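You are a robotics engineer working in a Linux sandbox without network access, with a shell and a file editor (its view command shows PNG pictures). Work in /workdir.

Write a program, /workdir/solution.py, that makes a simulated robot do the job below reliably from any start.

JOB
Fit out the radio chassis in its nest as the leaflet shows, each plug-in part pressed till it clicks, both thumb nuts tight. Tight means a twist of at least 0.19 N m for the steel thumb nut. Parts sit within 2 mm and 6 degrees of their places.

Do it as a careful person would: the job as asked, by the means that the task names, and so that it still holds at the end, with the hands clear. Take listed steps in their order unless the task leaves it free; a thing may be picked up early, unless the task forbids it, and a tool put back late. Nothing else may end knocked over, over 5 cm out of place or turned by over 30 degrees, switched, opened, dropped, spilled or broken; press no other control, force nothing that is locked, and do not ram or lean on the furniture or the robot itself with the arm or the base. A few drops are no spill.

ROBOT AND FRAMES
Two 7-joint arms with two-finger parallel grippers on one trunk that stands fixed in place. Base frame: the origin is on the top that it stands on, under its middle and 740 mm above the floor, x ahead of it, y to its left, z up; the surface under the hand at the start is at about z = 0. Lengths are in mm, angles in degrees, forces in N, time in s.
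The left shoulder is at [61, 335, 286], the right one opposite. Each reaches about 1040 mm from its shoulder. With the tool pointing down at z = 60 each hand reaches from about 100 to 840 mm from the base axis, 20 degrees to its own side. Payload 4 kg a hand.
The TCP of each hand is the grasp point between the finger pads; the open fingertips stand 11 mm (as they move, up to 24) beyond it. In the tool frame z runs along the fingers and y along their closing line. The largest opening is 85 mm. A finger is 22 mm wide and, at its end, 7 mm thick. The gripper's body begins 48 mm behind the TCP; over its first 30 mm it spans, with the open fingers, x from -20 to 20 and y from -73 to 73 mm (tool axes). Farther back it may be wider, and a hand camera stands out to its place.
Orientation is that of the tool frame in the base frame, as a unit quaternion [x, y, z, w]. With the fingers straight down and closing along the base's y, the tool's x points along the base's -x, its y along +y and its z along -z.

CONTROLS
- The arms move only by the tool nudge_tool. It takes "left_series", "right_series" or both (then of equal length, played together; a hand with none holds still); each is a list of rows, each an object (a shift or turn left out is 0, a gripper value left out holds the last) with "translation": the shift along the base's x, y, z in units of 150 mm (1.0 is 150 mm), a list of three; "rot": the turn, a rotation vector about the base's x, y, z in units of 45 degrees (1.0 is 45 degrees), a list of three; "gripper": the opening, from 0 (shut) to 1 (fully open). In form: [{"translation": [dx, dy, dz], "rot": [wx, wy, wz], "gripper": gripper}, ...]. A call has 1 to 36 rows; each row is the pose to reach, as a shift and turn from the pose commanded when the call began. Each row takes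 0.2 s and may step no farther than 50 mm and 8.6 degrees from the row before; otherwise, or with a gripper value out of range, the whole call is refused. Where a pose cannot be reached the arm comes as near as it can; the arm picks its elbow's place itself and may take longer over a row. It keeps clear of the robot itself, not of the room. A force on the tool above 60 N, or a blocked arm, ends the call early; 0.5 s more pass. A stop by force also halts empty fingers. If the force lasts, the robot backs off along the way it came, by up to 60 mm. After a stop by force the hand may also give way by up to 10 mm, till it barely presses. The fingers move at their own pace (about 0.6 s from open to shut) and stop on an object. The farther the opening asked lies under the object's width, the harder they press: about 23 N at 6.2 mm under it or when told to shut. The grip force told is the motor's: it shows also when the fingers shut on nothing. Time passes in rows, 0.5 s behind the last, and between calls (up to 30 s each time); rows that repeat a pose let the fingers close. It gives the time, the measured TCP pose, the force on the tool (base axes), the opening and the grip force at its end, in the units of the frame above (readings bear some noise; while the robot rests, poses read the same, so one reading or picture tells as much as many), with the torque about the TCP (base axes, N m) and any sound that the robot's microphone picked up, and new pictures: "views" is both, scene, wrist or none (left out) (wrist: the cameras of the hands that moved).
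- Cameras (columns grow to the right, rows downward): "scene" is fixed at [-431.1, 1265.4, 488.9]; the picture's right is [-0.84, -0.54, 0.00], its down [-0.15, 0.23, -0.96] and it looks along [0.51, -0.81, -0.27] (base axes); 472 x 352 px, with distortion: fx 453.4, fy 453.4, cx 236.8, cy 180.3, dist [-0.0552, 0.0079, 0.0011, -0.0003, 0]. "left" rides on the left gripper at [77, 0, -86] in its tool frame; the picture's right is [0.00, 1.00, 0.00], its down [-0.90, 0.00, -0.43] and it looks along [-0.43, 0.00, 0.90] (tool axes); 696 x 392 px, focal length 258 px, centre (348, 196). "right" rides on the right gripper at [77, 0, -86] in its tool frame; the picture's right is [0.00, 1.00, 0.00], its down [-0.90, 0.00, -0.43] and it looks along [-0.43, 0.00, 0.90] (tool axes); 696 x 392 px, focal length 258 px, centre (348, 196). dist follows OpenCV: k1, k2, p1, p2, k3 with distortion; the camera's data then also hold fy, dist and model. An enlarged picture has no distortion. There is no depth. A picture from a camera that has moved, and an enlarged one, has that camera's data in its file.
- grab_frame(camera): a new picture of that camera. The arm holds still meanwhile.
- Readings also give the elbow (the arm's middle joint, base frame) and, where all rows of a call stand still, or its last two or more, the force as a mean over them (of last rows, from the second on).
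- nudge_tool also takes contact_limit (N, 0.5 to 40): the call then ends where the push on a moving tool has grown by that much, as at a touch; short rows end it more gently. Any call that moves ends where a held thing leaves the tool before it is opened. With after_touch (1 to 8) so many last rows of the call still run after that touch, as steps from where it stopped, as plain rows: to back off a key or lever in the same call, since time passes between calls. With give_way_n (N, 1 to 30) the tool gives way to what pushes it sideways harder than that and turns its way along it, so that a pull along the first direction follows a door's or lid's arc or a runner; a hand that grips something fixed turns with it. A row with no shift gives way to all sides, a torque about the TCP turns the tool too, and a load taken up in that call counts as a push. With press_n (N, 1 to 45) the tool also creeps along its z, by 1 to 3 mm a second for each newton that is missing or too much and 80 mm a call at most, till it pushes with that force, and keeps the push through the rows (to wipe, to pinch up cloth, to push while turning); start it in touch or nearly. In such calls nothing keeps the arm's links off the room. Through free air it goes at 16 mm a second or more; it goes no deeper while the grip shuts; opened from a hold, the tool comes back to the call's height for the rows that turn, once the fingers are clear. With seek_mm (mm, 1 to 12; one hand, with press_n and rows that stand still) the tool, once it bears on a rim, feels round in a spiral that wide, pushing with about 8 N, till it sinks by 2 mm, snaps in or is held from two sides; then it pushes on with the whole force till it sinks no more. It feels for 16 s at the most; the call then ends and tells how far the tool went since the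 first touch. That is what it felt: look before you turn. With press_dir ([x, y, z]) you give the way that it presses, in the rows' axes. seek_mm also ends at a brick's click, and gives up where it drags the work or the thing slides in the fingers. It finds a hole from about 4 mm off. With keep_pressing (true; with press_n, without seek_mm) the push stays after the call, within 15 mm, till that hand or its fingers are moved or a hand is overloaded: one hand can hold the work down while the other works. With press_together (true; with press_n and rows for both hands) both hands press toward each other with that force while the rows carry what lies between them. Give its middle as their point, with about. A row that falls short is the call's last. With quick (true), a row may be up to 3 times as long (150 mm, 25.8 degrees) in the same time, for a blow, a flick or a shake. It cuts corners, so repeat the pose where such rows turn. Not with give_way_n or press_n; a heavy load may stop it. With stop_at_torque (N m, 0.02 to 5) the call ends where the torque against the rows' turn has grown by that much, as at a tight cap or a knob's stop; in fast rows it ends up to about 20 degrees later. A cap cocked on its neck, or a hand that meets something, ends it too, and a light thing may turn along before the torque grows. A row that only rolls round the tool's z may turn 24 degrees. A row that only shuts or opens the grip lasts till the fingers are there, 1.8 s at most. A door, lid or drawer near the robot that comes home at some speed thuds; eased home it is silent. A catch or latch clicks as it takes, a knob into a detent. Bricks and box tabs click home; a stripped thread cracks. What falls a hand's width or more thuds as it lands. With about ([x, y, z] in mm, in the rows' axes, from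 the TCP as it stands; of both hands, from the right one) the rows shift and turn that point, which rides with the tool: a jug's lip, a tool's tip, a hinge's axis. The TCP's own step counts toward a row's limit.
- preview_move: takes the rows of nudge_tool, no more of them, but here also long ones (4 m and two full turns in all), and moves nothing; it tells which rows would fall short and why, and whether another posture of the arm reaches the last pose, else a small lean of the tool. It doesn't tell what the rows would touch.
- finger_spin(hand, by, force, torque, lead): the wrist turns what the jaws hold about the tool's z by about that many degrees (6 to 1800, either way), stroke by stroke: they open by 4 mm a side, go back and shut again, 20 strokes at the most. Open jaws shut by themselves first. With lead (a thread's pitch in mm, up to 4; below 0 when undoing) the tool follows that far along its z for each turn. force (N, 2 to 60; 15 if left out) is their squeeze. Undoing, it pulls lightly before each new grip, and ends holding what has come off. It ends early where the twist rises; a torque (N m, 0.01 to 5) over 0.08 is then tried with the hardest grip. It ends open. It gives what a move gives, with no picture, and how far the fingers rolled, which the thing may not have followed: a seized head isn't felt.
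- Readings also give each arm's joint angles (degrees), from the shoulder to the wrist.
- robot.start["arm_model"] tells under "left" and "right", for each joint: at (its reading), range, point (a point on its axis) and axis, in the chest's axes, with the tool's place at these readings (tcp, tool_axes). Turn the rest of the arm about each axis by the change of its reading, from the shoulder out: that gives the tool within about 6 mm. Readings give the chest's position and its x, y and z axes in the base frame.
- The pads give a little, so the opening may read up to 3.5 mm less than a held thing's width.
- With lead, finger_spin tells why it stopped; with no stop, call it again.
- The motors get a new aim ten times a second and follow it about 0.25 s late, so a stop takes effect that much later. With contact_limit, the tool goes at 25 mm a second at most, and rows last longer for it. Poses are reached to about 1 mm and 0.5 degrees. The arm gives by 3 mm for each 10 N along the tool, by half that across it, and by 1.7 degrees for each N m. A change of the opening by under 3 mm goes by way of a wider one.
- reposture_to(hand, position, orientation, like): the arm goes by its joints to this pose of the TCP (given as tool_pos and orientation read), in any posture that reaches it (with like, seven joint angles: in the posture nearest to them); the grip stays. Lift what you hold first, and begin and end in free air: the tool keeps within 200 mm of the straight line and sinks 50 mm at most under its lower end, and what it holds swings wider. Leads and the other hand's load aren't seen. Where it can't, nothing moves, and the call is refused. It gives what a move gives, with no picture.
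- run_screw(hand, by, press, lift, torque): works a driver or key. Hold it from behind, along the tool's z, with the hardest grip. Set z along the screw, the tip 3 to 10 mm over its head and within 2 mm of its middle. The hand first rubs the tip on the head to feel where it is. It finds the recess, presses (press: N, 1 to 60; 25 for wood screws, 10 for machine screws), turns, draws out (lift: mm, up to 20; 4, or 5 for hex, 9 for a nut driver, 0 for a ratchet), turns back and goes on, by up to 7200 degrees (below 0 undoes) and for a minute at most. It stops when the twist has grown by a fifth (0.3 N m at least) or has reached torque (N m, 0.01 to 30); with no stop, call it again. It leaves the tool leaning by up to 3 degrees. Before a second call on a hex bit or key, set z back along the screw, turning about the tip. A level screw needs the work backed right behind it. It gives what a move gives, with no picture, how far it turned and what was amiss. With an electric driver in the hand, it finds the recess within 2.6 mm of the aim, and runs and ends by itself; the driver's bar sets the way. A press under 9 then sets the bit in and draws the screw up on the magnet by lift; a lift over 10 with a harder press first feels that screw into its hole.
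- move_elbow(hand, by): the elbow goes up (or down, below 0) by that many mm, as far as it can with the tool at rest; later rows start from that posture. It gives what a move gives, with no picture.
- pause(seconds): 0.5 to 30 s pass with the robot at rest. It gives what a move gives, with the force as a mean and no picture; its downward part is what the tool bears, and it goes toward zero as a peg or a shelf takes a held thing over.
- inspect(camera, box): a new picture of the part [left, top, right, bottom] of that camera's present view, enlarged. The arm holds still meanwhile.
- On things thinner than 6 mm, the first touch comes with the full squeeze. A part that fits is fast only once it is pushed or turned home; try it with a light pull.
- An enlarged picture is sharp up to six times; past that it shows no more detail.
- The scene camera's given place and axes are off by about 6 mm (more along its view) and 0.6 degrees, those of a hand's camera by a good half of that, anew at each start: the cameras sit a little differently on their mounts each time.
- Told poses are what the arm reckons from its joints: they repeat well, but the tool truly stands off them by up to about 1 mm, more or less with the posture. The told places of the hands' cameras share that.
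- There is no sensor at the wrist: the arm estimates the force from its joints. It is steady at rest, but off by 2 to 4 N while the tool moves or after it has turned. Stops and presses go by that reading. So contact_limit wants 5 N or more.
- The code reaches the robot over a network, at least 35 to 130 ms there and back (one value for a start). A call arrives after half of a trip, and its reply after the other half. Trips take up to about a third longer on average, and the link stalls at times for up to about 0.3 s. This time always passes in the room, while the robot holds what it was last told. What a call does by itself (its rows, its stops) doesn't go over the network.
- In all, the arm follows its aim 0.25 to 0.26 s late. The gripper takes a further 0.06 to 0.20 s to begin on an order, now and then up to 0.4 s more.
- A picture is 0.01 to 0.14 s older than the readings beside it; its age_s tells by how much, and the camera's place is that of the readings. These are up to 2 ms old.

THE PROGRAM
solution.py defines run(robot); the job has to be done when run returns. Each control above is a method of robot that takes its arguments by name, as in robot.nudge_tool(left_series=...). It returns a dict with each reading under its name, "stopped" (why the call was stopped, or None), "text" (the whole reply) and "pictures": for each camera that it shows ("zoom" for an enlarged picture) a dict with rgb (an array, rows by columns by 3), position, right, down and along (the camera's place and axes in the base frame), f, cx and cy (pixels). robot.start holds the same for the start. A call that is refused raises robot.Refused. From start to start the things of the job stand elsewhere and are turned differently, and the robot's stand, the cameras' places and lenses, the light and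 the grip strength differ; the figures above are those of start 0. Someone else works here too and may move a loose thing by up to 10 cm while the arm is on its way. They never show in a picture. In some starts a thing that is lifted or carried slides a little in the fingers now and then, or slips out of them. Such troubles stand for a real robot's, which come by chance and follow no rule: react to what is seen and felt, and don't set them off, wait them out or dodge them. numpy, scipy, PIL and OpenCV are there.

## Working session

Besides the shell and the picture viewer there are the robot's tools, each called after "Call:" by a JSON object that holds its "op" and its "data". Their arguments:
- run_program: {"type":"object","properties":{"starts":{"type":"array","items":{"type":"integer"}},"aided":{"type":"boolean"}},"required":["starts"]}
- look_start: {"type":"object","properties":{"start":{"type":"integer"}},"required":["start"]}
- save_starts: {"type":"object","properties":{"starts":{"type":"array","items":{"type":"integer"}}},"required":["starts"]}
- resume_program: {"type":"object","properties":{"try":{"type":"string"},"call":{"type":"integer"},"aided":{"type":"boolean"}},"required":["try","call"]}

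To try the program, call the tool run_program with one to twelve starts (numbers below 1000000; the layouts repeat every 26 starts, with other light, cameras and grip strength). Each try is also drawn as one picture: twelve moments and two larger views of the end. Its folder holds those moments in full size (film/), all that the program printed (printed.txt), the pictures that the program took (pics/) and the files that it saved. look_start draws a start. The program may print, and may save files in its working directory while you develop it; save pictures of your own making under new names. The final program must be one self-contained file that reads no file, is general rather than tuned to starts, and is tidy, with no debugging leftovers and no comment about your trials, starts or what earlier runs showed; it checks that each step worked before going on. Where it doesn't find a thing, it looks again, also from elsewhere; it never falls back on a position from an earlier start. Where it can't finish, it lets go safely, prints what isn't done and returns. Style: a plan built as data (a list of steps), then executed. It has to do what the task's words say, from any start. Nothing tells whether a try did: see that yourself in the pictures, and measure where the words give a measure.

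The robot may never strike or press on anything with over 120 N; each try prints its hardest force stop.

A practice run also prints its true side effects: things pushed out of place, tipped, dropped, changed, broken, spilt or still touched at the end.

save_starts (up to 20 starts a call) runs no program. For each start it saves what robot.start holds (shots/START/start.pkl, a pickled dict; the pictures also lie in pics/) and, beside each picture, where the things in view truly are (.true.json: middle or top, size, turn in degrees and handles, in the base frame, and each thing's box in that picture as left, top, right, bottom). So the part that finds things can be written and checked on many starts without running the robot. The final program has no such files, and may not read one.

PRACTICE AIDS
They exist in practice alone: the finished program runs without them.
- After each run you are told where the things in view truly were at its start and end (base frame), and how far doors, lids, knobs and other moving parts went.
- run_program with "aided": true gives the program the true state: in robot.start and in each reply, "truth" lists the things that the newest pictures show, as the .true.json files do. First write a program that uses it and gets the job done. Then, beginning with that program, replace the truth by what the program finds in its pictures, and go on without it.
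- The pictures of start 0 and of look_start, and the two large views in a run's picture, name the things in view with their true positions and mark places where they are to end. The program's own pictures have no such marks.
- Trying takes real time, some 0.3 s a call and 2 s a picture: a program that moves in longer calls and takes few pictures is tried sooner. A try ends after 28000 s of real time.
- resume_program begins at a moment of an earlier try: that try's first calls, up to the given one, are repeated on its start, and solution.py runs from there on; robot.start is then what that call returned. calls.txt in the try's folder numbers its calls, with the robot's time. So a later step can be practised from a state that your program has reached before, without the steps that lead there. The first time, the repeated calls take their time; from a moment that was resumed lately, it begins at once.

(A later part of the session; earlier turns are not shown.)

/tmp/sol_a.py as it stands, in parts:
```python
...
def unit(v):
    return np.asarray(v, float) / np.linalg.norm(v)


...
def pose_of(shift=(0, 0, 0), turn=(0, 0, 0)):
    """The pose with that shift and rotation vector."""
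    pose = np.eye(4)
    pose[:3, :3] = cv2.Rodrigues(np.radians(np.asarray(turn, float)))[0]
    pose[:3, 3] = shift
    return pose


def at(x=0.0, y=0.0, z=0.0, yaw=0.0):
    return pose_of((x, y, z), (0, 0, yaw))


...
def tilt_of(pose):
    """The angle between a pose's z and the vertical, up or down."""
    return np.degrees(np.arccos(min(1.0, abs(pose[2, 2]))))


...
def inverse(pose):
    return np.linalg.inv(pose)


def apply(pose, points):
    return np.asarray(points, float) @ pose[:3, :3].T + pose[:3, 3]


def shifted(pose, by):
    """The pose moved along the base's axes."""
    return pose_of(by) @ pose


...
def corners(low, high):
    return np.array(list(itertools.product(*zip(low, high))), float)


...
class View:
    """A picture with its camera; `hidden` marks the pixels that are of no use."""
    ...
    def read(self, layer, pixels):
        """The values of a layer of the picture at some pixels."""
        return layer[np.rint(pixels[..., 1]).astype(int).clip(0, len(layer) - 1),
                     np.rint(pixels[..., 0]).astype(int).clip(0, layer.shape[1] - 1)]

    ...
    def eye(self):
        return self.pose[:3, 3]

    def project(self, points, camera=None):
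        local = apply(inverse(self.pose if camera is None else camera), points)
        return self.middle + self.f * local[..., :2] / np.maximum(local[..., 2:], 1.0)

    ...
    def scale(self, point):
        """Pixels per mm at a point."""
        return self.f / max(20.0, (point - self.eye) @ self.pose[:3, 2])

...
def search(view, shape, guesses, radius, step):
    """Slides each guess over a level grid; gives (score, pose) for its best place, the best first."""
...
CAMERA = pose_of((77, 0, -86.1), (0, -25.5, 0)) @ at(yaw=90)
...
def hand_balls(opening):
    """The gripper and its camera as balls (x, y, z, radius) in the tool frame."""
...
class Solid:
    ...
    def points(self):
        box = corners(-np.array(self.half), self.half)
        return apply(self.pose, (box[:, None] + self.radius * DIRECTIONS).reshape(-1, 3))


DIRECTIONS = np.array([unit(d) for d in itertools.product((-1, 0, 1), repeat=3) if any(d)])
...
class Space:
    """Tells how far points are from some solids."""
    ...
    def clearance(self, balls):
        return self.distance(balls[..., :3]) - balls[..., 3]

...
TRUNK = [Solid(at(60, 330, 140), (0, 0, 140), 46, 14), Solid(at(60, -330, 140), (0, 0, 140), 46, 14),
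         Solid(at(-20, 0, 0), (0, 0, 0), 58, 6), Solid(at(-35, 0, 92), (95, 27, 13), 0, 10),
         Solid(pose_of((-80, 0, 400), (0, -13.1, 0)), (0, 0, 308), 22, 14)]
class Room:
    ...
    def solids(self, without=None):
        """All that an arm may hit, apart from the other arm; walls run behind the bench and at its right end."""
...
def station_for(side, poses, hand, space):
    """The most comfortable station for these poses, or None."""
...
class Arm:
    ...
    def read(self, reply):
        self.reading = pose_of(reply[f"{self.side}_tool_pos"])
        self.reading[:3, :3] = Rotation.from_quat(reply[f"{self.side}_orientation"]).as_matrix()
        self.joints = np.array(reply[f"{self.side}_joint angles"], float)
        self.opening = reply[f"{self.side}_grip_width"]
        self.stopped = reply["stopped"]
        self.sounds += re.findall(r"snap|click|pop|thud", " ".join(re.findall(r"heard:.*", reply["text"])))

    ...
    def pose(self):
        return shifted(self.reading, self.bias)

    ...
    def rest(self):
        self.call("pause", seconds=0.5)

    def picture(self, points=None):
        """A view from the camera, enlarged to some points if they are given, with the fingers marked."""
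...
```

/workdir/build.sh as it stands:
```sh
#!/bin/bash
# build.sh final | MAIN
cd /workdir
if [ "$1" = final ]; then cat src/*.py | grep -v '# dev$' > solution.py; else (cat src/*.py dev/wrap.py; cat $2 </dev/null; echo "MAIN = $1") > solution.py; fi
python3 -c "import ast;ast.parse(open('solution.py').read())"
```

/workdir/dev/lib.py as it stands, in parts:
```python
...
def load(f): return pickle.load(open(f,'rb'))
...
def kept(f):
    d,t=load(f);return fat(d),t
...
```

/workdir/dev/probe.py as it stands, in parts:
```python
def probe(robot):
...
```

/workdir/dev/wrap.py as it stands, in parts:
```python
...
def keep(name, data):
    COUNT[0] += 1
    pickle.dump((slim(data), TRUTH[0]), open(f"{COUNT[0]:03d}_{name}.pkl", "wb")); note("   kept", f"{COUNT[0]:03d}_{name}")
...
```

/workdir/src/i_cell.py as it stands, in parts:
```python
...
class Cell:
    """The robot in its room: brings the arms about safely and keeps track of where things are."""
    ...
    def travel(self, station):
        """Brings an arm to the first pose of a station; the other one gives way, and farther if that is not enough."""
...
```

Call:
{"op": "run_program", "data": {"starts": [0,1,2,14]}}

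```text
start 0: the program ran to its end; ended at 959 s after 1085 calls; force stops 0; side effects: none; picture: runs/026_start0/film.png
truly, at the start (base frame, mm): green main board middle [275.0, 349.0, 24.0], turned -14.0 degrees; white spacer middle [429.0, 195.0, 16.0], turned 52.0 degrees; white spacer middle [427.0, 317.0, 16.0], turned -9.0 degrees; hold-down bridge middle [365.0, -30.0, 8.0], turned 12.0 degrees; brown power connector middle [482.0, 457.0, 12.0], turned 123.0 degrees; grey speaker connector middle [577.0, 477.0, 12.0], turned 27.0 degrees; yellow phone connector middle [325.0, 542.0, 12.0], turned -85.0 degrees; blue wireless module middle [280.0, 36.0, 15.0], turned -54.0 degrees; black heat sink middle [84.0, 65.0, 13.0], turned 137.0 degrees; orange relay middle [175.0, -109.0, 11.0], turned 96.0 degrees; orange relay middle [499.0, -301.0, 11.0], turned -111.0 degrees; red blade fuse middle [481.0, -195.0, 10.0], turned 114.0 degrees; steel thumb nut middle [442.0, 89.0, 9.0], turned -176.0 degrees; steel thumb nut middle [485.0, -72.0, 9.0], turned -1.0 degrees; leaflet middle [610.0, 206.0, 133.0], turned -94.0 degrees
truly, at the end (base frame, mm): green main board middle [275.0, 349.0, 24.0], turned -14.0 degrees; white spacer middle [429.0, 195.0, 16.0], turned 52.0 degrees; white spacer middle [427.0, 317.0, 16.0], turned -9.0 degrees; hold-down bridge middle [365.0, -30.0, 8.0], turned 12.0 degrees; brown power connector middle [482.0, 457.0, 12.0], turned 123.0 degrees; grey speaker connector middle [577.0, 477.0, 12.0], turned 27.0 degrees; yellow phone connector middle [325.0, 542.0, 12.0], turned -85.0 degrees; silver tuner middle [163.0, 17.0, 15.0], turned 127.0 degrees; black heat sink middle [84.0, 65.0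, 13.0], turned 137.0 degrees; gold shield can middle [144.0, -346.0, 8.0], turned 122.0 degrees; orange relay middle [175.0, -109.0, 11.0], turned 96.0 degrees; orange relay middle [499.0, -301.0, 11.0], turned -111.0 degrees; green blade fuse middle [181.0, -296.0, 10.0], turned 53.0 degrees; steel thumb nut middle [442.0, 89.0, 9.0], turned -176.0 degrees; steel thumb nut middle [485.0, -72.0, 9.0], turned -1.0 degrees
891
robot time 957.9 real 911 cpu 87

start 1: the program ran to its end; ended at 990 s after 981 calls; force stops 0; side effects: none; picture: runs/026_start1/film.png
truly, at the start (base frame, mm): green main board middle [292.0, 382.0, 24.0], turned -90.0 degrees; white spacer middle [398.0, 206.0, 16.0], turned -45.0 degrees; white spacer middle [142.0, 314.0, 16.0], turned 118.0 degrees; hold-down bridge middle [355.0, -6.0, 8.0], turned 57.0 degrees; brown power connector middle [438.0, 514.0, 12.0], turned 165.0 degrees; grey speaker connector middle [155.0, 674.0, 12.0], turned 178.0 degrees; yellow phone connector middle [316.0, 543.0, 12.0], turned -50.0 degrees; silver tuner middle [400.0, -349.0, 15.0], turned 82.0 degrees; blue wireless module middle [547.0, -40.0, 15.0], turned 112.0 degrees; black heat sink middle [526.0, -181.0, 13.0], turned 53.0 degrees; gold shield can middle [456.0, -59.0, 8.0], turned -85.0 degrees; orange relay middle [253.0, -148.0, 11.0], turned 19.0 degrees; orange relay middle [385.0, -256.0, 11.0], turned -78.0 degrees; green blade fuse middle [247.0, -86.0, 10.0], turned 30.0 degrees; steel thumb nut middle [150.0, -333.0, 9.0], turned -136.0 degrees; steel thumb nut middle [393.0, -170.0, 9.0], turned -5.0 degrees
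truly, at the end (base frame, mm): green main board middle [292.0, 382.0, 24.0], turned -90.0 degrees; white spacer middle [398.0, 206.0, 16.0], turned -45.0 degrees; white spacer middle [142.0, 314.0, 16.0], turned 118.0 degrees; hold-down bridge middle [355.0, -6.0, 8.0], turned 57.0 degrees; brown power connector middle [438.0, 514.0, 12.0], turned 165.0 degrees; grey speaker connector middle [155.0, 674.0, 12.0], turned 178.0 degrees; yellow phone connector middle [316.0, 543.0, 12.0], turned -50.0 degrees; silver tuner middle [400.0, -349.0, 15.0], turned 82.0 degrees; blue wireless module middle [547.0, -40.0, 15.0], turned 112.0 degrees; black heat sink middle [526.0, -181.0, 13.0], turned 53.0 degrees; gold shield can middle [456.0, -59.0, 8.0], turned -85.0 degrees; orange relay middle [253.0, -148.0, 11.0], turned 19.0 degrees; orange relay middle [385.0, -256.0, 11.0], turned -78.0 degrees; red blade fuse middle [184.0, 11.0, 10.0], turned 52.0 degrees; green blade fuse middle [247.0, -86.0, 10.0], turned 30.0 degrees; steel thumb nut middle [150.0, -333.0, 9.0], turned -136.0 degrees
825
robot time 988.5 real 916 cpu 106

start 2: the program ran to its end; ended at 918 s after 1095 calls; force stops 0; side effects: none; picture: runs/026_start2/film.png
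truly, at the start (base frame, mm): green main board middle [292.0, 382.0, 24.0], turned -90.0 degrees; white spacer middle [366.0, 507.0, 16.0], turned -83.0 degrees; white spacer middle [248.0, 523.0, 16.0], turned 107.0 degrees; hold-down bridge middle [389.0, -57.0, 8.0], turned -3.0 degrees; brown power connector middle [184.0, 479.0, 12.0], turned 9.0 degrees; grey speaker connector middle [145.0, 567.0, 12.0], turned 116.0 degrees; yellow phone connector middle [400.0, 470.0, 12.0], turned 179.0 degrees; silver tuner middle [161.0, 117.0, 15.0], turned -145.0 degrees; blue wireless module middle [318.0, -152.0, 15.0], turned -135.0 degrees; black heat sink middle [518.0, -115.0, 13.0], turned -134.0 degrees; orange relay middle [391.0, -261.0, 11.0], turned -89.0 degrees; orange relay middle [216.0, -100.0, 11.0], turned -1.0 degrees; red blade fuse middle [442.0, 57.0, 10.0], turned 165.0 degrees; green blade fuse middle [471.0, -331.0, 10.0], turned -62.0 degrees; steel thumb nut middle [430.0, 150.0, 9.0], turned -73.0 degrees; steel thumb nut middle [120.0, -26.0, 9.0], turned 76.0 degrees
truly, at the end (base frame, mm): green main board middle [292.0, 382.0, 24.0], turned -90.0 degrees; white spacer middle [366.0, 507.0, 16.0], turned -83.0 degrees; white spacer middle [248.0, 523.0, 16.0], turned 107.0 degrees; hold-down bridge middle [389.0, -57.0, 8.0], turned -3.0 degrees; brown power connector middle [184.0, 479.0, 12.0], turned 9.0 degrees; grey speaker connector middle [145.0, 567.0, 12.0], turned 116.0 degrees; yellow phone connector middle [400.0, 470.0, 12.0], turned 179.0 degrees; silver tuner middle [161.0, 117.0, 15.0], turned -145.0 degrees; blue wireless module middle [318.0, -152.0, 15.0], turned -135.0 degrees; black heat sink middle [518.0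, -115.0, 13.0], turned -134.0 degrees; orange relay middle [391.0, -261.0, 11.0], turned -89.0 degrees; orange relay middle [216.0, -100.0, 11.0], turned -1.0 degrees; red blade fuse middle [442.0, 57.0, 10.0], turned 165.0 degrees; steel thumb nut middle [430.0, 150.0, 9.0], turned -73.0 degrees; steel thumb nut middle [120.0, -26.0, 9.0], turned 76.0 degrees
909
robot time 914.1 real 906 cpu 87

start 14: the program ran to its end; ended at 950 s after 1023 calls; force stops 0; side effects: none; picture: runs/026_start14/film.png
truly, at the start (base frame, mm): green main board middle [100.0, 130.0, 12.0], turned -19.0 degrees; white spacer middle [-170.0, 129.0, 16.0], turned -11.0 degrees; white spacer middle [-64.0, -249.0, 16.0], turned -95.0 degrees; hold-down bridge middle [255.0, -541.0, 8.0], turned 135.0 degrees; brown power connector middle [-78.0, 53.0, 12.0], turned -160.0 degrees; grey speaker connector middle [-26.0, -180.0, 12.0], turned -23.0 degrees; yellow phone connector middle [47.0, -203.0, 12.0], turned 147.0 degrees; silver tuner middle [423.0, -303.0, 15.0], turned 110.0 degrees; blue wireless module middle [366.0, -405.0, 15.0], turned -141.0 degrees; black heat sink middle [681.0, -404.0, 13.0], turned -75.0 degrees; gold shield can middle [608.0, -467.0, 8.0], turned 69.0 degrees; orange relay middle [381.0, -464.0, 11.0], turned 148.0 degrees; orange relay middle [385.0, -151.0, 11.0], turned 171.0 degrees; red blade fuse middle [536.0, -337.0, 10.0], turned 54.0 degrees; green blade fuse middle [417.0, -508.0, 10.0], turned -77.0 degrees; steel thumb nut middle [383.0, -332.0, 9.0], turned -61.0 degrees
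truly, at the end (base frame, mm): green main board middle [100.0, 130.0, 12.0], turned -19.0 degrees; white spacer middle [-170.0, 129.0, 16.0], turned -11.0 degrees; white spacer middle [-64.0, -249.0, 16.0], turned -95.0 degrees; hold-down bridge middle [255.0, -541.0, 8.0], turned 135.0 degrees; brown power connector middle [-78.0, 53.0, 12.0], turned -160.0 degrees; grey speaker connector middle [-26.0, -180.0, 12.0], turned -23.0 degrees; yellow phone connector middle [47.0, -203.0, 12.0], turned 147.0 degrees; silver tuner middle [423.0, -303.0, 15.0], turned 110.0 degrees; blue wireless module middle [366.0, -405.0, 15.0], turned -141.0 degrees; black heat sink middle [681.0, -404.0, 13.0], turned -75.0 degrees; gold shield can middle [608.0, -467.0, 8.0], turned 69.0 degrees; orange relay middle [381.0, -464.0, 11.0], turned 148.0 degrees; orange relay middle [385.0, -151.0, 11.0], turned 171.0 degrees; red blade fuse middle [536.0, -337.0, 10.0], turned 54.0 degrees; green blade fuse middle [417.0, -508.0, 10.0], turned -77.0 degrees; steel thumb nut middle [383.0, -332.0, 9.0], turned -61.0 degrees
810
robot time 949.3 real 912 cpu 118
```

```bash
cd /workdir && ./build.sh plain_run && cat > dev/p1.py <<'EOF'
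import sys,glob,collections
exec(open('/tmp/sol_a.py').read())
D=[d for f in glob.glob('/workdir/runs/026_*/probe.pkl') for d in pickle.load(open(f,'rb'))]
C=collections.Counter();S=[]
for d in D:
    if d[0]=='travel': C['travel '+d[4][:50]]+=1;continue
    _,side,G,q,op,text,oq=d
    m=re.search(r'\(row (\d+): (.*?); short by ([\d.]+) mm and ([\d.]+)',text)
    if not m: C[text[:40]]+=1;S.append((side,G[-1],op,'free',0,q,G));continue
    k=int(m[1]);why=m[2][:40];C[why,k>3]+=1
    if k>3: S.append((side,G[k-1],op,why,float(m[3]),q,G))
for k,v in C.most_common(): print(v,k)
pickle.dump(S,open('/tmp/probe_S.pkl','wb'))
print([d[5][:300] for d in D if d[0]=='line'][:5])
print(collections.Counter(s[4] for s in S if 'body' in s[3]).most_common(8))
EOF
python3 dev/p1.py
```

```text
1812 ("the arm would meet the robot's body", True)
757 every row is in reach
384 ('the arm would meet the other arm', True)
161 ('joint 4 at its end (1 is at the shoulder', False)
119 travel there is no free way for the arm
47 ('joint 4 at its end (1 is at the shoulder', True)
41 ('the arm would meet the other arm', False)
27 ('joint 4, 7 at its end (1 is at the shoul', False)
25 ('joint 4, 7 at its end (1 is at the shoul', True)
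25 ("the arm would meet the robot's body", False)
13 ('joint 1, 4 at its end (1 is at the shoul', True)
9 travel the robot refused a move: it found no way there; n
8 ('joint 1, 4 at its end (1 is at the shoul', False)
3 ('joint 6 at its end (1 is at the shoulder', False)
2 ('joint 6 at its end (1 is at the shoulder', True)
1 ('joint 1, 4, 7 at its end (1 is at the sh', False)
['every row is in reach', 'every row is in reach', 'every row is in reach', 'every row is in reach', "right hand would fall short: row 27, 28, 29, 30, 31, 32, 33, 34, 35 (row 27: the arm would meet the robot's body; short by 5.0 mm and 0.0 degrees; no clear posture reaches the last pose from here; it does with the tool turned by [-15.0, 3.0, -2.0] degrees about the base axes)"]
[(4.0, 1051), (3.0, 418), (5.0, 343)]
```

```bash
cd /workdir && cat > dev/p2.py <<'EOF'
import sys,glob,collections
exec(open('/tmp/sol_a.py').read())
S=pickle.load(open('/tmp/probe_S.pkl','rb'))
R=[]
for side,T,op,why,short,q,G in S:
    g=unit((G[-2]-G[-1])[:3,3]);B=shifted(T,short*g)
    h=hand_balls(op);balls=np.c_[apply(B,h[:,:3]),h[:,3]]
    c=np.array([Space([s]).clearance(balls) for s in TRUNK]);i,j=np.unravel_index(c.argmin(),c.shape)
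    own=(i==0)==(side=='left') if i<2 else None
    R.append((why[:24],i if i>1 else ('own' if own else 'other'),j,c.min(),B[2,3],tilt_of(B)))
for key in sorted(set((r[0],str(r[1])) for r in R)):
    v=np.array([r[3] for r in R if (r[0],str(r[1]))==key])
    print(key,len(v),np.percentile(v,[0,5,25,50,75,95,100]).round())
print()
for key in sorted(set((str(r[1]),r[2]) for r in R if 'robot' in r[0] or r[0]=='the arm would meet the r')):
    v=np.array([r[3] for r in R if r[0]=='the arm would meet the r' and (str(r[1]),r[2])==key])
    if len(v)>5: print(key,hand_balls(40)[key[1]].round(),len(v),np.percentile(v,[0,5,25,50,75,95,100]).round())
EOF
python3 dev/p2.py
```

```text
('free', '2') 4 [1. 1. 1. 3. 4. 7. 8.]
('free', '3') 648 [-29. -29. -29. -22.  -6.   7.  20.]
('free', '4') 95 [-33. -32. -31.  -8.   1.  14.  40.]
('free', 'other') 1 [17. 17. 17. 17. 17. 17. 17.]
('free', 'own') 9 [ 9. 11. 15. 18. 23. 25. 26.]
('joint 1, 4 at its end (1', 'own') 13 [-9. -7. -2. 15. 25. 29. 31.]
('joint 4 at its end (1 is', '3') 1 [-15. -15. -15. -15. -15. -15. -15.]
('joint 4 at its end (1 is', 'own') 46 [-12.  -8.  -2.   8.  23.  31.  33.]
('joint 4, 7 at its end (1', 'own') 25 [-7. -5.  3. 13. 21. 31. 31.]
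('joint 6 at its end (1 is', 'other') 2 [22. 22. 23. 24. 25. 25. 25.]
('the arm would meet the o', 'other') 384 [-23. -12.  -3.   4.  11.  22.  33.]
('the arm would meet the r', '2') 46 [-10.  -8.  -3.  -0.   6.  13.  14.]
('the arm would meet the r', '3') 157 [-26. -24. -19. -11.  -4.   5.  14.]
('the arm would meet the r', '4') 1013 [-30. -25. -18. -13.  -9.   0.  21.]
('the arm would meet the r', 'other') 211 [-24. -13. -10.  -7.  -3.   1.  11.]
('the arm would meet the r', 'own') 385 [-13.  -9.  -7.  -4.  -0.   7.  27.]

('2', np.int64(8)) [-8. 24. 19.  4.] 10 [-3. -3. -2. -1.  0.  5.  8.]
('2', np.int64(14)) [ 8. 24. 19.  4.] 8 [-7. -7. -3. -1.  1.  6.  7.]
('2', np.int64(26)) [ -8. -24.  19.   4.] 13 [-8. -8. -6. -4.  2.  6.  8.]
('2', np.int64(37)) [ -6. -42. -30.  10.] 9 [-1.  0.  6.  7. 13. 13. 13.]
('3', np.int64(3)) [  0.   0. -95.  40.] 20 [-23. -19. -18. -13.  -8.  -1.   5.]
('3', np.int64(7)) [  0.  46. -66.  20.] 42 [-26. -25. -18. -10.  -5.   6.   7.]
('3', np.int64(19)) [ -6.  42. -30.  10.] 7 [-23. -23. -21. -14.  -8.  -2.   0.]
('3', np.int64(25)) [  0. -46. -66.  20.] 50 [-25. -24. -20. -12.  -7.   3.   9.]
('3', np.int64(37)) [ -6. -42. -30.  10.] 11 [-21. -21. -16.  -9.  -1.   3.   4.]
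('4', np.int64(0)) [   0.    0. -135.   46.] 49 [-20. -14.  -8.  -6.  -4.   0.   4.]
('4', np.int64(1)) [   0.    0. -190.   46.] 22 [-28. -28. -26. -23. -19.  -9.  -9.]
('4', np.int64(2)) [   0.    0. -250.   46.] 193 [-30. -27. -19.  -8.  -2.   8.  21.]
('4', np.int64(3)) [  0.   0. -95.  40.] 17 [-3. -2. -2.  1.  2.  3.  5.]
('4', np.int64(4)) [  80.    0. -106.   21.] 192 [-26. -24. -20. -16. -14. -11.  -5.]
('4', np.int64(5)) [  52.   22. -165.   30.] 74 [-29. -27. -24. -18. -14.  -5.   8.]
('4', np.int64(7)) [  0.  46. -66.  20.] 92 [-25. -21. -16. -12. -10.  -7.  -4.]
('4', np.int64(8)) [-8. 24. 19.  4.] 38 [-17. -13. -10.  -8.  -7.  -7.   1.]
('4', np.int64(19)) [ -6.  42. -30.  10.] 54 [-18. -18. -16. -12. -10.  -9.  -7.]
('4', np.int64(22)) [  6.  42. -30.  10.] 32 [-18. -16. -14. -13. -12. -11. -10.]
('4', np.int64(23)) [  52.  -22. -165.   30.] 69 [-29. -27. -23. -19. -16. -12. -10.]
('4', np.int64(25)) [  0. -46. -66.  20.] 109 [-25. -23. -16. -13. -11.  -8.  -6.]
('4', np.int64(26)) [ -8. -24.  19.   4.] 17 [-17. -12. -10.  -8.  -7.  -7.  -6.]
('4', np.int64(32)) [  8. -24.  19.   4.] 9 [-11. -10.  -8.  -8.  -8.  -8.  -8.]
('4', np.int64(37)) [ -6. -42. -30.  10.] 33 [-20. -19. -14. -12.  -9.  -8.   0.]
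('4', np.int64(40)) [  6. -42. -30.  10.] 10 [-20. -20. -18. -11. -10.  -9.  -8.]
('other', np.int64(0)) [   0.    0. -135.   46.] 9 [-3. -2. -1.  0.  2.  4.  4.]
('other', np.int64(4)) [  80.    0. -106.   21.] 58 [-15. -13. -12. -10.  -8.  -4.  -2.]
('other', np.int64(5)) [  52.   22. -165.   30.] 15 [-24. -20. -16. -12. -10.  -1.  -1.]
('other', np.int64(7)) [  0.  46. -66.  20.] 32 [-13. -11.  -7.  -4.   0.   2.   2.]
('other', np.int64(14)) [ 8. 24. 19.  4.] 6 [-2. -1.  0.  1.  1.  1.  1.]
('other', np.int64(19)) [ -6.  42. -30.  10.] 11 [-8. -6. -2. -2. -1. -0.  0.]
('other', np.int64(23)) [  52.  -22. -165.   30.] 25 [-16. -13. -12. -10.  -8.  -4.  -3.]
('other', np.int64(25)) [  0. -46. -66.  20.] 28 [-12. -10.  -7.  -5.  -4.   0.   1.]
('other', np.int64(40)) [  6. -42. -30.  10.] 14 [-8. -6. -5. -3. -3. -3. -2.]
('own', np.int64(3)) [  0.   0. -95.  40.] 10 [4. 5. 5. 6. 7. 8. 8.]
('own', np.int64(4)) [  80.    0. -106.   21.] 69 [-13. -11.  -9.  -6.  -0.   7.  14.]
('own', np.int64(7)) [  0.  46. -66.  20.] 42 [-11.  -9.  -8.  -7.  -5.   6.   8.]
('own', np.int64(8)) [-8. 24. 19.  4.] 67 [-8. -7. -5. -3. -1.  1.  2.]
('own', np.int64(11)) [ 0. 24. 19.  4.] 6 [-3. -3. -2. -1.  0.  1.  2.]
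('own', np.int64(14)) [ 8. 24. 19.  4.] 53 [-7. -6. -5. -4.  0.  3.  6.]
('own', np.int64(19)) [ -6.  42. -30.  10.] 8 [-9. -9. -9. -7. -4. 14. 20.]
('own', np.int64(22)) [  6.  42. -30.  10.] 28 [-9. -9. -7. -1.  1.  3. 27.]
('own', np.int64(25)) [  0. -46. -66.  20.] 43 [-9. -8. -7. -5. -1.  4. 27.]
('own', np.int64(32)) [  8. -24.  19.   4.] 36 [-8. -8. -5. -4. -1.  2.  6.]
('own', np.int64(40)) [  6. -42. -30.  10.] 15 [-9. -9. -9. -9. -1.  9. 11.]
```

```bash
cd /workdir && ls runs/025_start118/pics | wc -l; ls runs/025_start118/pics | head -60 | tr '\n' ' '; cat dev/h1.py; cat dev/lib.py | cut -c1-220; grep -v "^\[[0-9]* #[0-9]*\]       " runs/025_start118/log.txt | grep -v kept | cut -c1-170 | sed -n 1,60p
```

```text
278
000_left.json 000_left.png 000_right.json 000_right.png 000_scene.json 000_scene.png 004_right.json 004_right.png 008_left.json 008_left.png 009_zoom.json 009_zoom.png 013_zoom.json 013_zoom.png 017_zoom.json 017_zoom.png 021_zoom.json 021_zoom.png 025_zoom.json 025_zoom.png 031_zoom.json 031_zoom.png 035_zoom.json 035_zoom.png 039_zoom.json 039_zoom.png 043_zoom.json 043_zoom.png 047_right.json 047_right.png 048_zoom.json 048_zoom.png 049_zoom.json 049_zoom.png 050_zoom.json 050_zoom.png 051_zoom.json 051_zoom.png 053_zoom.json 053_zoom.png 054_zoom.json 054_zoom.png 055_zoom.json 055_zoom.png 056_zoom.json 056_zoom.png 057_zoom.json 057_zoom.png 059_zoom.json 059_zoom.png 060_zoom.json 060_zoom.png 061_zoom.json 061_zoom.png 062_zoom.json 062_zoom.png 063_zoom.json 063_zoom.png 068_left.json 068_left.png from lib import *
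ims=[]
for n in sys.argv[2:]:
    f=glob.glob(f'/workdir/runs/{sys.argv[1]}*/{n}_*.pkl')[0];d,t=kept(f);v=d[0]
    if 'held' in f: im=draw(v,KINDS[d[1]].shape,d[2]@d[3],sc=1)
    elif 'hover' in f: im=draw(v,KINDS[d[1]].shape,d[3],sc=1)
    elif 'seated' in f: im=draw(v,KINDS[d[1]].shape,d[2],sc=1)
    else: im=v.rgb[:,:,::-1].astype(np.uint8).copy()
    cv2.putText(im,os.path.basename(f)[:-4],(5,20),0,.7,(0,0,255),2);ims.append(im)
while len(ims)%3: ims.append(ims[0]*0)
cv2.imwrite('/workdir/pics/m.png',np.vstack([np.hstack(ims[i:i+3]) for i in range(0,len(ims),3)]))
import sys,pickle,glob,json,time,os
sys.path.insert(0,'/workdir/dev')
exec(compile(''.join(open(f).read() for f in sorted(glob.glob('/workdir/src/*.py'))),'/workdir/all.py','exec'))
open('/workdir/all.py','w').write(''.join(open(f).read() for f in sorted(glob.glob('/workdir/src/*.py'))))
np.set_printoptions(precision=2,suppress=True,linewidth=170)
def load(f): return pickle.load(open(f,'rb'))
KINDS={s.kind.name:s.kind for s in PLAN}
def true_things(s):
    out=[]
    for c in('scene','left','right'):
        for t in json.load(open(f'/workdir/shots/{s}/pics/000_{c}.true.json'))['things']:
            if not any(u['name']==t['name'] and u['centre']==t['centre'] for u in out): out.append(t)
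    return out
def draw(view,shape,pose,sc=2,im=None,col=(255,0,255)):
    if im is None: im=cv2.resize(view.rgb[:,:,::-1].astype(np.uint8),None,fx=sc,fy=sc,interpolation=cv2.INTER_CUBIC)
    rows,px,n=view.outline(shape,pose)
    for p in px[view.shows(px)]: cv2.circle(im,tuple(np.rint((p+.5)*sc-.5).astype(int)),1,col,-1)
    return im
def note(*a): pass
def keep(*a): pass
def fat(x):
    if isinstance(x,dict) and 'view' in x:
        v=View(dict(rgb=cv2.imdecode(x['jpg'],1),right=x['told'][:3,0],down=x['told'][:3,1],along=x['told'][:3,2],position=x['told'][:3,3],f=x['f'],cx=x['middle'][0]+.5,cy=x['middle'][1]+.5))
        v.pose=x['pose'];v.hidden=np.unpackbits(x['hidden'])[:v.hidden.size].reshape(v.hidden.shape)
        if x['bench'] is not None: v.tints=tint_of(v.soft)-x['bench'];v.bare=is_bare(v.tints)
        return v
    if isinstance(x,dict) and 'bits' in x: return np.unpackbits(x['bits'])[:np.prod(x['shape'])].reshape(x['shape'])>0
    if isinstance(x,list): return [fat(y) for y in x]
    return x
def kept(f):
    d,t=load(f);return fat(d),t
KINDS['chassis']=CHASSIS
[7 #3] scan ['green ma', 'brown po', 'grey spe', 'yellow p', 'silver t', 'blue wir', 'gold shi', 'black he', 'orange r', 'green bl', 'red blad', 'white sp', 'hold-dow', '
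[13 #7] identify [ 227.03 -250.57   10.  ] [('chassis', (0.76))]
[13 #7] scan ['green ma', 'brown po', 'grey spe', 'yellow p', 'silver t', 'blue wir', 'gold shi', 'black he', 'orange r', 'green bl', 'red blad', 'white sp', 'hold-dow', 
[39 #19] calibrate [0. 0. 0.] [ 2.77  0.18 -0.28 -5.98 -1.01 -1.28 -0.15 -0.12  0.02] 0.838585956426314
[39 #19] calibrate [-0. -0. -6.] [ 2.77  0.18 -0.28 -5.98 -1.01  4.72 -0.15 -0.12  0.02] 0.8384050415080698
[39 #19] calibrate [0. 0. 6.] [ 2.77  0.18 -0.27 -5.98 -1.01 -7.28 -0.15 -0.12  0.02] 0.8385651992539526
[39 #19] chassis [ 235.02 -246.78    0.  ] -45.005355003277124 [(-0.37823606), (3.781203)]
[79 #32] calibrate [0. 0. 0.] [ 0.66  0.17  0.08  2.67 -0.52 -2.55 -0.1  -0.04  0.13] 0.8477629934741869
[79 #32] calibrate [-0. -0. -6.] [ 0.66  0.17  0.08  2.66 -0.52  3.45 -0.1  -0.04  0.13] 0.8476590877506986
[79 #32] calibrate [0. 0. 6.] [ 0.66  0.17  0.08  2.67 -0.52 -8.55 -0.1  -0.04  0.13] 0.8477529122495154
[79 #32] chassis [ 235.6  -247.13    0.  ] -44.92732508916985 [(4.0101137), (-0.3795588)]
[86 #36] identify [ 532.55 -540.96   10.  ] [('grey spe', (0.36)), ('silver t', (0.04))]
[86 #37] identify [ 277.53 -562.33   10.  ] [('grey spe', (0.19)), ('hold-dow', (0.09)), ('steel th', (0.06)), ('white sp', (0.04))]
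[86 #38] identify [ 684.19 -406.93   10.  ] [('black he', (0.42)), ('grey spe', (0.17)), ('brown po', (0.03))]
[86 #39] identify [ 423.64 -306.84   10.  ] [('silver t', (0.77)), ('white sp', (0.1)), ('grey spe', (0.06)), ('steel th', (0.06))]
[86 #40] identify [ 609.58 -469.62   10.  ] [('gold shi', (0.72)), ('yellow p', (0.24)), ('brown po', (0.1)), ('orange r', (0.08))]
[86 #41] identify [ 365.73 -411.59   10.  ] [('blue wir', (0.88)), ('silver t', (0.17)), ('steel th', (0.03))]
[86 #42] identify [ 383.59 -335.37   10.  ] [('steel th', (0.86)), ('white sp', (0.06)), ('grey spe', (0.03))]
[86 #43] identify [ 382.4  -469.53   10.  ] [('orange r', (0.77)), ('brown po', (0.07))]
[86 #44] identify [ 210.5  -489.95   10.  ] [('steel th', (0.1)), ('white sp', (0.09)), ('silver t', (0.06))]
[86 #45] identify [ 580.65 -605.24   10.  ] [('steel th', (0.63)), ('grey spe', (0.11)), ('silver t', (0.08)), ('white sp', (0.06))]
[86 #46] identify [ 537.89 -339.91   10.  ] [('red blad', (0.87))]
[86 #47] identify [ 417.96 -513.79   10.  ] [('green bl', (0.84))]
[86 #48] identify [ 101.92 -197.78   10.  ] []
[86 #49] identify [ 929.42 -348.8    10.  ] [('white sp', (0.05))]
[86 #49] scan ['green ma', 'brown po', 'grey spe', 'yellow p', 'orange r', 'white sp', 'hold-dow']
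[106 #54] identify [ 97.41 134.67  10.  ] [('green ma', (0.92)), ('hold-dow', (0.08)), ('silver t', (0.05)), ('black he', (0.05))]
[106 #55] identify [ 110.36 -121.3    10.  ] [('grey spe', (0.07)), ('hold-dow', (0.04)), ('white sp', (0.04)), ('silver t', (0.03))]
[106 #56] identify [  50.22 -209.31   10.  ] [('yellow p', (0.58)), ('gold shi', (0.18))]
[106 #57] identify [ 390.48 -156.19   10.  ] [('orange r', (0.82)), ('brown po', (0.09)), ('steel th', (0.06)), ('silver t', (0.05))]
[106 #58] identify [-76.91  48.52  10.  ] [('brown po', (0.66)), ('orange r', (0.12)), ('gold shi', (0.11))]
[106 #59] identify [ 91.23 -46.81  10.  ] []
[106 #60] identify [ -22.49 -186.36   10.  ] [('grey spe', (0.32)), ('white sp', (0.15)), ('yellow p', (0.13)), ('steel th', (0.08))]
[106 #61] identify [42.49 23.58 10.  ] []
[106 #62] identify [-177.19  125.19   10.  ] [('white sp', (0.96)), ('grey spe', (0.15)), ('silver t', (0.11)), ('steel th', (0.07))]
[106 #63] identify [ -65.03 -273.56   10.  ] [('white sp', (0.45)), ('silver t', (0.09)), ('grey spe', (0.05)), ('steel th', (0.03))]
[106 #64] identify [  9.71 -95.08  10.  ] []
[106 #64] scan ['grey spe', 'hold-dow']
[122 #68] identify [ 256.11 -542.84   10.  ] [('hold-dow', (0.84)), ('silver t', (0.11)), ('grey spe', (0.11)), ('steel th', (0.03))]
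[122 #69] identify [ -27.72 -181.28   10.  ] [('grey spe', (0.69)), ('yellow p', (0.23)), ('silver t', (0.15)), ('brown po', (0.14))]
[122 #70] identify [ 113.13 -321.49   10.  ] []
[122 #70] scan []
[122 #70] STEP board onto the studs, red ring over the red pin left pitch 16 16 cost 28 final True [100.   128.43   0.24] [0. 0. 1.]
[139 #74] hover green main board 0.8383886337243928 0.8441558441558441 [1.33 0.73 0.16] 0.13524435594525247
[156 #83] in hand green main board [ 0.17  0.07  0.6  -0.11 -0.1  -0.09] 0.937467300196092
[156 #83] slide [ 0.17  0.07  0.6  -0.11 -0.1  -0.09]
[156 #83] SLID
[167 #88] thread on (0, 0) -0.1 [-0.23 -0.43]
[170 #91] board seated [-0.04 -0.48 19.97] [-0.2  -0.12  0.  ] 0.7361708787627222
[170 #91] TROUBLE the brown power connector is out of reach
[193 #103] identify [-76.54  51.5   10.  ] [('brown po', (0.6)), ('brown po', (0.59)), ('orange r', (0.24)), ('brown po', (0.23))]
[193 #104] identify [ 34.49 382.78  10.  ] [('grey spe', (0.06))]
[193 #105] identify [44.09 24.58 10.  ] []
[193 #106] identify [179.7  120.03  10.  ] [('grey spe', (0.03))]
[193 #107] identify [113.95 -89.24  10.  ] []
[193 #108] identify [135.21 -17.8   10.  ] []
[193 #108] scan []
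[193 #108] examine brown power connector 0 views 1.0 (([-0., -0., -1.]), ([-78.78,  51.43,  12.  ])) was [-0. -0. -1.] [-78.78  51.43  12.  ]
[193 #108] TROUBLE the brown power connector is out of reach
[207 #116] identify [-76.9   51.35  10.  ] [('brown po', (0.58)), ('brown po', (0.57)), ('brown po', (0.24)), ('orange r', (0.23))]
```

View /workdir/shots/14/pics/000_scene.png

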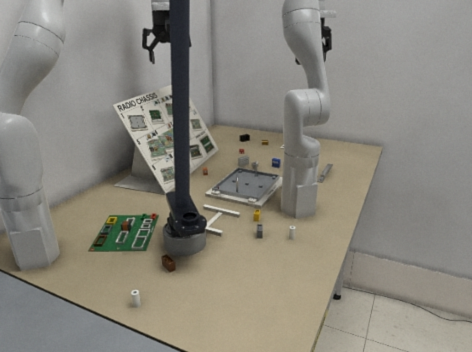

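```bash
cd /workdir && cat > dev/m1.py <<'EOF'
from lib import *
def V(f):
    j=json.load(open(f[:-3]+'json'));j['rgb']=cv2.imread(f)[:,:,::-1];j.setdefault('f',j.get('fx'));return View(j)
fs=sorted(glob.glob('/workdir/runs/025_start118/pics/*.png'));c=[]
for f in fs:
    if 'scene' in f: continue
    try: v=V(f)
    except Exception as e: print(f,e,json.load(open(f[:-3]+'json')).keys());break
    p=v.project(np.array([[-30,0,60.]]))[0]
    if 100<p[0]<600 and 60<p[1]<300 and (np.array([-30,0,60])-v.eye)@v.pose[:3,2]>50: c.append((v.scale(np.array([-30,0,60.])),f,v.eye))
for x in sorted(c,key=lambda x:-x[0])[:25]: print(round(x[0],2),x[1][-14:],x[2])
EOF
cd dev && python3 m1.py
```

```text
0.66 s/068_left.png [  1.4 150.1 425.8]
0.65 s/140_left.png [-142.1  131.1  425.9]
0.65 s/293_left.png [-142.5  131.3  425.9]
0.65 s/266_left.png [-142.5  131.4  425.9]
0.65 s/126_left.png [-142.   131.2  426.2]
0.65 s/238_left.png [-142.5  131.3  426.1]
0.65 s/224_left.png [-142.5  131.3  426.1]
0.65 s/155_left.png [-142.6  131.2  426.1]
0.65 s/169_left.png [-142.6  131.2  426.1]
0.65 s/210_left.png [-142.5  131.3  426.2]
0.65 s/279_left.png [-142.5  131.3  426.3]
0.65 s/196_left.png [-142.5  131.3  426.4]
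0.65 s/183_left.png [-142.5  131.3  426.5]
0.65 s/252_left.png [-142.5  131.3  426.5]
```

```bash
cd /workdir && cat > dev/m2.py <<'EOF'
from lib import *
def V(f):
    j=json.load(open(f[:-3]+'json'));j['rgb']=cv2.imread(f)[:,:,::-1];j.setdefault('f',j.get('fx'));return View(j)
fs=sorted(glob.glob('/workdir/runs/02[3-5]_*/pics/*_left.png')+glob.glob('/workdir/runs/02[3-5]_*/pics/*_right.png')+glob.glob('/workdir/runs/025*/pics/*_zoom.png'));c=[]
m=np.array([-20,0,60.])
for f in fs:
    j=json.load(open(f[:-3]+'json'));d=m-j['position'];z=d@j['along']
    if z<50: continue
    F=j.get('f',j.get('fx'));u,v=j['cx']+F*(d@j['right'])/z,j['cy']+F*(d@j['down'])/z
    if 100<u<600 and 60<v<300: c.append((F/z,f,np.round(j['position'])))
seen=[]
for x in sorted(c,key=lambda x:-x[0]):
    if all(np.linalg.norm(x[2]-y)>80 for y in seen): seen.append(x[2]);print(round(x[0],2),x[1][14:],x[2])
EOF
cd dev && python3 m2.py | head -20
```

```text
2.61 025_start120/pics/478_zoom.png [ 289. -354.  108.]
0.74 025_start125/pics/199_left.png [-62.  74. 426.]
0.71 023_start4/pics/751_left.png [220. 229. 426.]
0.71 025_start125/pics/044_right.png [ 220. -229.  426.]
0.7 024_start21/pics/079_left.png [-103. -163.  426.]
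0.7 025_start125/pics/072_right.png [ 87. -47. 425.]
0.7 025_start129/pics/079_right.png [-104.  163.  426.]
0.7 025_start105/pics/772_left.png [228.  38. 426.]
0.69 025_start125/pics/182_left.png [-123. -270.  426.]
0.69 023_start4/pics/092_right.png [-123.  270.  426.]
0.66 025_start118/pics/068_left.png [  1. 150. 426.]
0.66 023_start4/pics/757_left.png [  26. -297.  426.]
0.66 025_start105/pics/858_left.png [ 139. -120.  426.]
0.64 023_start4/pics/499_left.png [118. 150. 426.]
0.63 025_start105/pics/1317_left.png [317. 114. 427.]
0.63 025_start105/pics/1219_right.png [ 318. -114.  426.]
0.6 025_start105/pics/618_left.png [203. -44. 426.]
0.6 025_start120/pics/076_left.png [ -40. -238.  426.]
0.56 024_start25/pics/129_left.png [377. 214. 426.]
0.56 023_start4/pics/723_right.png [ 376. -215.  426.]
```

```bash
cd /workdir && cat > dev/probe2.py <<'EOF'
def probe(robot):
    cell = Cell(robot); m = np.array([-25., 0, 70]); k = 0
    for side, az, el in (('left', 90, 12), ('left', 90, 60), ('left', 130, 35), ('left', 0, 15), ('left', 0, 65), ('right', -90, 12), ('right', -45, 35), ('right', -150, 35), ('left', 170, 20)):
        best = None
        for dist, roll, de in itertools.product((230, 260, 300), range(0, 360, 30), (0, 8, 16, 24)):
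            d = apply(at(yaw=az) @ pose_of(turn=-(el + de) * Y), X); C = pose_of(m + dist * d)
            r = unit(np.cross(-d, Z)); C[:3, :3] = np.stack([r, np.cross(-d, r), -d], 1); C = C @ at(yaw=roll) @ pose_of(turn=-12 * X)
            T = C @ inverse(CAMERA)
            if T[2, 3] < 90: continue
            st = station_for(side, [T], hand_balls(85), Space(cell.room.solids()))
            if st and (not best or st.cost + de < best[0]): best = st.cost + de, st
        if not best: print('none', az, el); continue
        try: arm = cell.travel(best[1])
        except Trouble as e: print(az, el, e); continue
        arm.rest(); v = arm.picture(m + corners((-100, -60, -70), (90, 60, 90))); keep('mast', (v,))
EOF
./build.sh probe dev/probe2.py
```

```text
(no output)
```

Call:
{"op": "run_program", "data": {"starts": [14], "aided": true}}

```text
start 14: the program ran to its end; ended at 66 s after 15 calls; force stops 0; side effects: none; picture: runs/027_start14/film.png
truly, at the start (base frame, mm): green main board middle [100.0, 130.0, 12.0], turned -19.0 degrees; white spacer middle [-170.0, 129.0, 16.0], turned -11.0 degrees; white spacer middle [-64.0, -249.0, 16.0], turned -95.0 degrees; hold-down bridge middle [255.0, -541.0, 8.0], turned 135.0 degrees; brown power connector middle [-78.0, 53.0, 12.0], turned -160.0 degrees; grey speaker connector middle [-26.0, -180.0, 12.0], turned -23.0 degrees; yellow phone connector middle [47.0, -203.0, 12.0], turned 147.0 degrees; silver tuner middle [423.0, -303.0, 15.0], turned 110.0 degrees; blue wireless module middle [366.0, -405.0, 15.0], turned -141.0 degrees; black heat sink middle [681.0, -404.0, 13.0], turned -75.0 degrees; gold shield can middle [608.0, -467.0, 8.0], turned 69.0 degrees;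 orange relay middle [381.0, -464.0, 11.0], turned 148.0 degrees; orange relay middle [385.0, -151.0, 11.0], turned 171.0 degrees; red blade fuse middle [536.0, -337.0, 10.0], turned 54.0 degrees; green blade fuse middle [417.0, -508.0, 10.0], turned -77.0 degrees; steel thumb nut middle [383.0, -332.0, 9.0], turned -61.0 degrees
truly, at the end (base frame, mm): green main board middle [100.0, 130.0, 12.0], turned -19.0 degrees; white spacer middle [-170.0, 129.0, 16.0], turned -11.0 degrees; white spacer middle [-64.0, -249.0, 16.0], turned -95.0 degrees; hold-down bridge middle [255.0, -541.0, 8.0], turned 135.0 degrees; brown power connector middle [-78.0, 53.0, 12.0], turned -160.0 degrees; grey speaker connector middle [-26.0, -180.0, 12.0], turned -23.0 degrees; yellow phone connector middle [47.0, -203.0, 12.0], turned 147.0 degrees; silver tuner middle [423.0, -303.0, 15.0], turned 110.0 degrees; blue wireless module middle [366.0, -405.0, 15.0], turned -141.0 degrees; black heat sink middle [681.0, -404.0, 13.0], turned -75.0 degrees; gold shield can middle [608.0, -467.0, 8.0], turned 69.0 degrees; orange relay middle [381.0, -464.0, 11.0], turned 148.0 degrees; orange relay middle [385.0, -151.0, 11.0], turned 171.0 degrees; red blade fuse middle [536.0, -337.0, 10.0], turned 54.0 degrees; green blade fuse middle [417.0, -508.0, 10.0], turned -77.0 degrees; steel thumb nut middle [383.0, -332.0, 9.0], turned -61.0 degrees
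90 12 there is no free way for the arm
90 60 there is no free way for the arm
130 35 there is no free way for the arm
-150 35 there is no free way for the arm
170 20 there is no free way for the arm
robot time 65.8 real 67 cpu 16
```

```bash
cd /workdir && ./build.sh plain_run; cat > dev/m3.py <<'EOF'
from lib import *
ims=[]
for f in sorted(glob.glob('/workdir/runs/027*/*mast.pkl')):
    (v,),_=kept(f);im=np.clip(v.rgb[:,:,::-1]**.7*5.5,0,255).astype(np.uint8).copy();print(v.eye)
    for s,col in zip(TRUNK[2:],((0,0,255),(0,255,0),(255,0,0))):
        P=s.points()
        if s.half[2]>200: P=apply(replace(s,half=(0,0,60)).pose@at(z=-248),(np.array([[0,0,60],[0,0,-60]])[:,None]+s.radius*DIRECTIONS).reshape(-1,3))
        cv2.polylines(im,[cv2.convexHull(np.rint(v.project(P)).astype(np.int32))],True,col,1)
    ims.append(im)
cv2.imwrite('/workdir/pics/m.png',np.vstack([np.hstack(ims[i:i+2]) for i in range(0,len(ims)-1,2)]))
EOF
cd dev; python3 m3.py
```

```text
[197.1  -0.7 129.7]
[ 72.8   0.4 277.7]
[ -25.6 -253.4  124.3]
[ 149.2 -173.9  241.5]
```

View /workdir/pics/m.png

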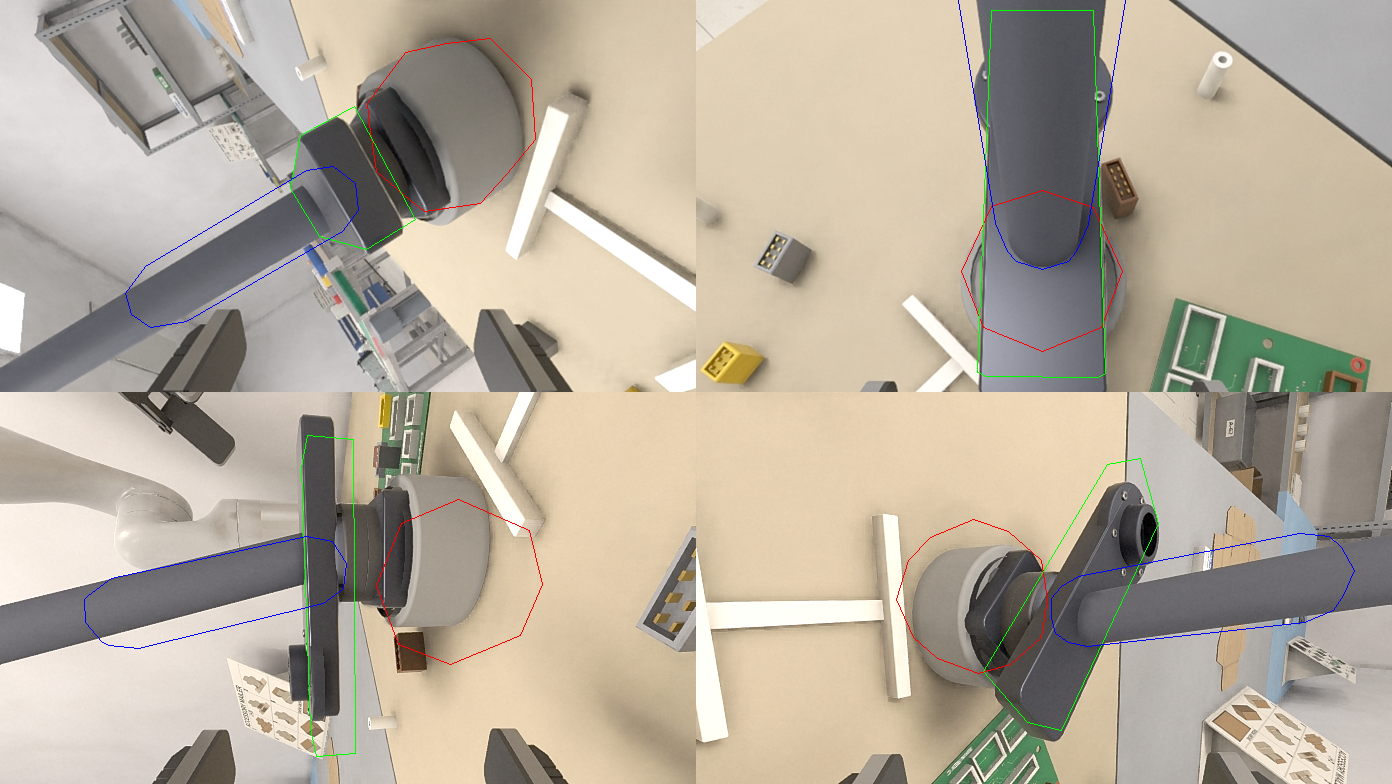

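```bash
cd /workdir && cat > dev/m4.py <<'EOF'
from lib import *
V=[kept(f)[0][0] for f in sorted(glob.glob('/workdir/runs/027*/*mast.pkl'))]
def hit(v,px,axis,val):
    r=v.pose[:3,:3]@np.r_[(np.array(px)-v.middle)/v.f,1];return v.eye+r*(val-v.eye[axis])/r[axis]
v=V[2]
for n,px,y in (('front top',(302,24),-25),('front bottom',(334,24),-25),('back top',(312,326),-15),('back bottom',(338,324),-15),('ring top',(290,280),0),('ring a',(292,254),0),('ring b',(293,308),0),('foot front top',(425,84),0),('foot front bot',(478,86),0),('foot back top',(410,232),0),('foot back bot',(465,234),0),('near bot',(490,160),-52),('near top',(420,160),-52),('neck f',(350,113),0),('neck b',(350,208),0),('plate',(385,97),0),('plate b',(382,218),0),('mast',(5,226),0),('mast2',(5,270),0),('mast3',(295,146),0),('mast4',(300,192),0)):
    print(n,hit(v,px,1,y))
v=V[1]
for n,px,z in (('front l',(283,388),105),('front r',(412,388),105),('ring l',(278,90),105),('ring r',(416,90),105),('foot l',(266,290),40),('foot r',(430,290),40),('brown',(422,183),24)):
    print(n,hit(v,px,2,z))
EOF
cd dev; python3 m4.py
```

```text
front top [ 69.94 -25.   107.06]
front bottom [ 71.43 -25.    89.32]
back top [-107.65  -15.    106.  ]
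back bottom [-107.56  -15.     88.25]
ring top [-78.37   0.   118.97]
ring a [-60.35   0.   116.88]
ring b [-98.55   0.   117.73]
foot front top [51.36 -0.   24.55]
foot front bot [ 52.28   0.   -14.32]
foot back top [-47.13   0.    32.51]
foot back bot [-49.49   0.   -10.77]
near bot [ -2.37 -52.     3.85]
near top [ -3.16 -52.    46.57]
neck f [31.07  0.   75.85]
neck b [-29.84   0.    76.38]
plate [41.92  0.   52.25]
plate b [-36.9    0.    53.53]
mast [-38.67   0.   279.93]
mast2 [-64.41   0.   284.37]
mast3 [  9.67   0.   112.14]
mast4 [-19.2   -0.   109.99]
front l [ 66.54 -25.95 105.  ]
front r [ 66.4   28.01 105.  ]
ring l [-80.08 -34.13 105.  ]
ring r [-80.38  35.08 105.  ]
foot l [  5.66 -48.48  40.  ]
foot r [ 5.36 51.39 40.  ]
brown [-76.28  52.72  24.  ]
```

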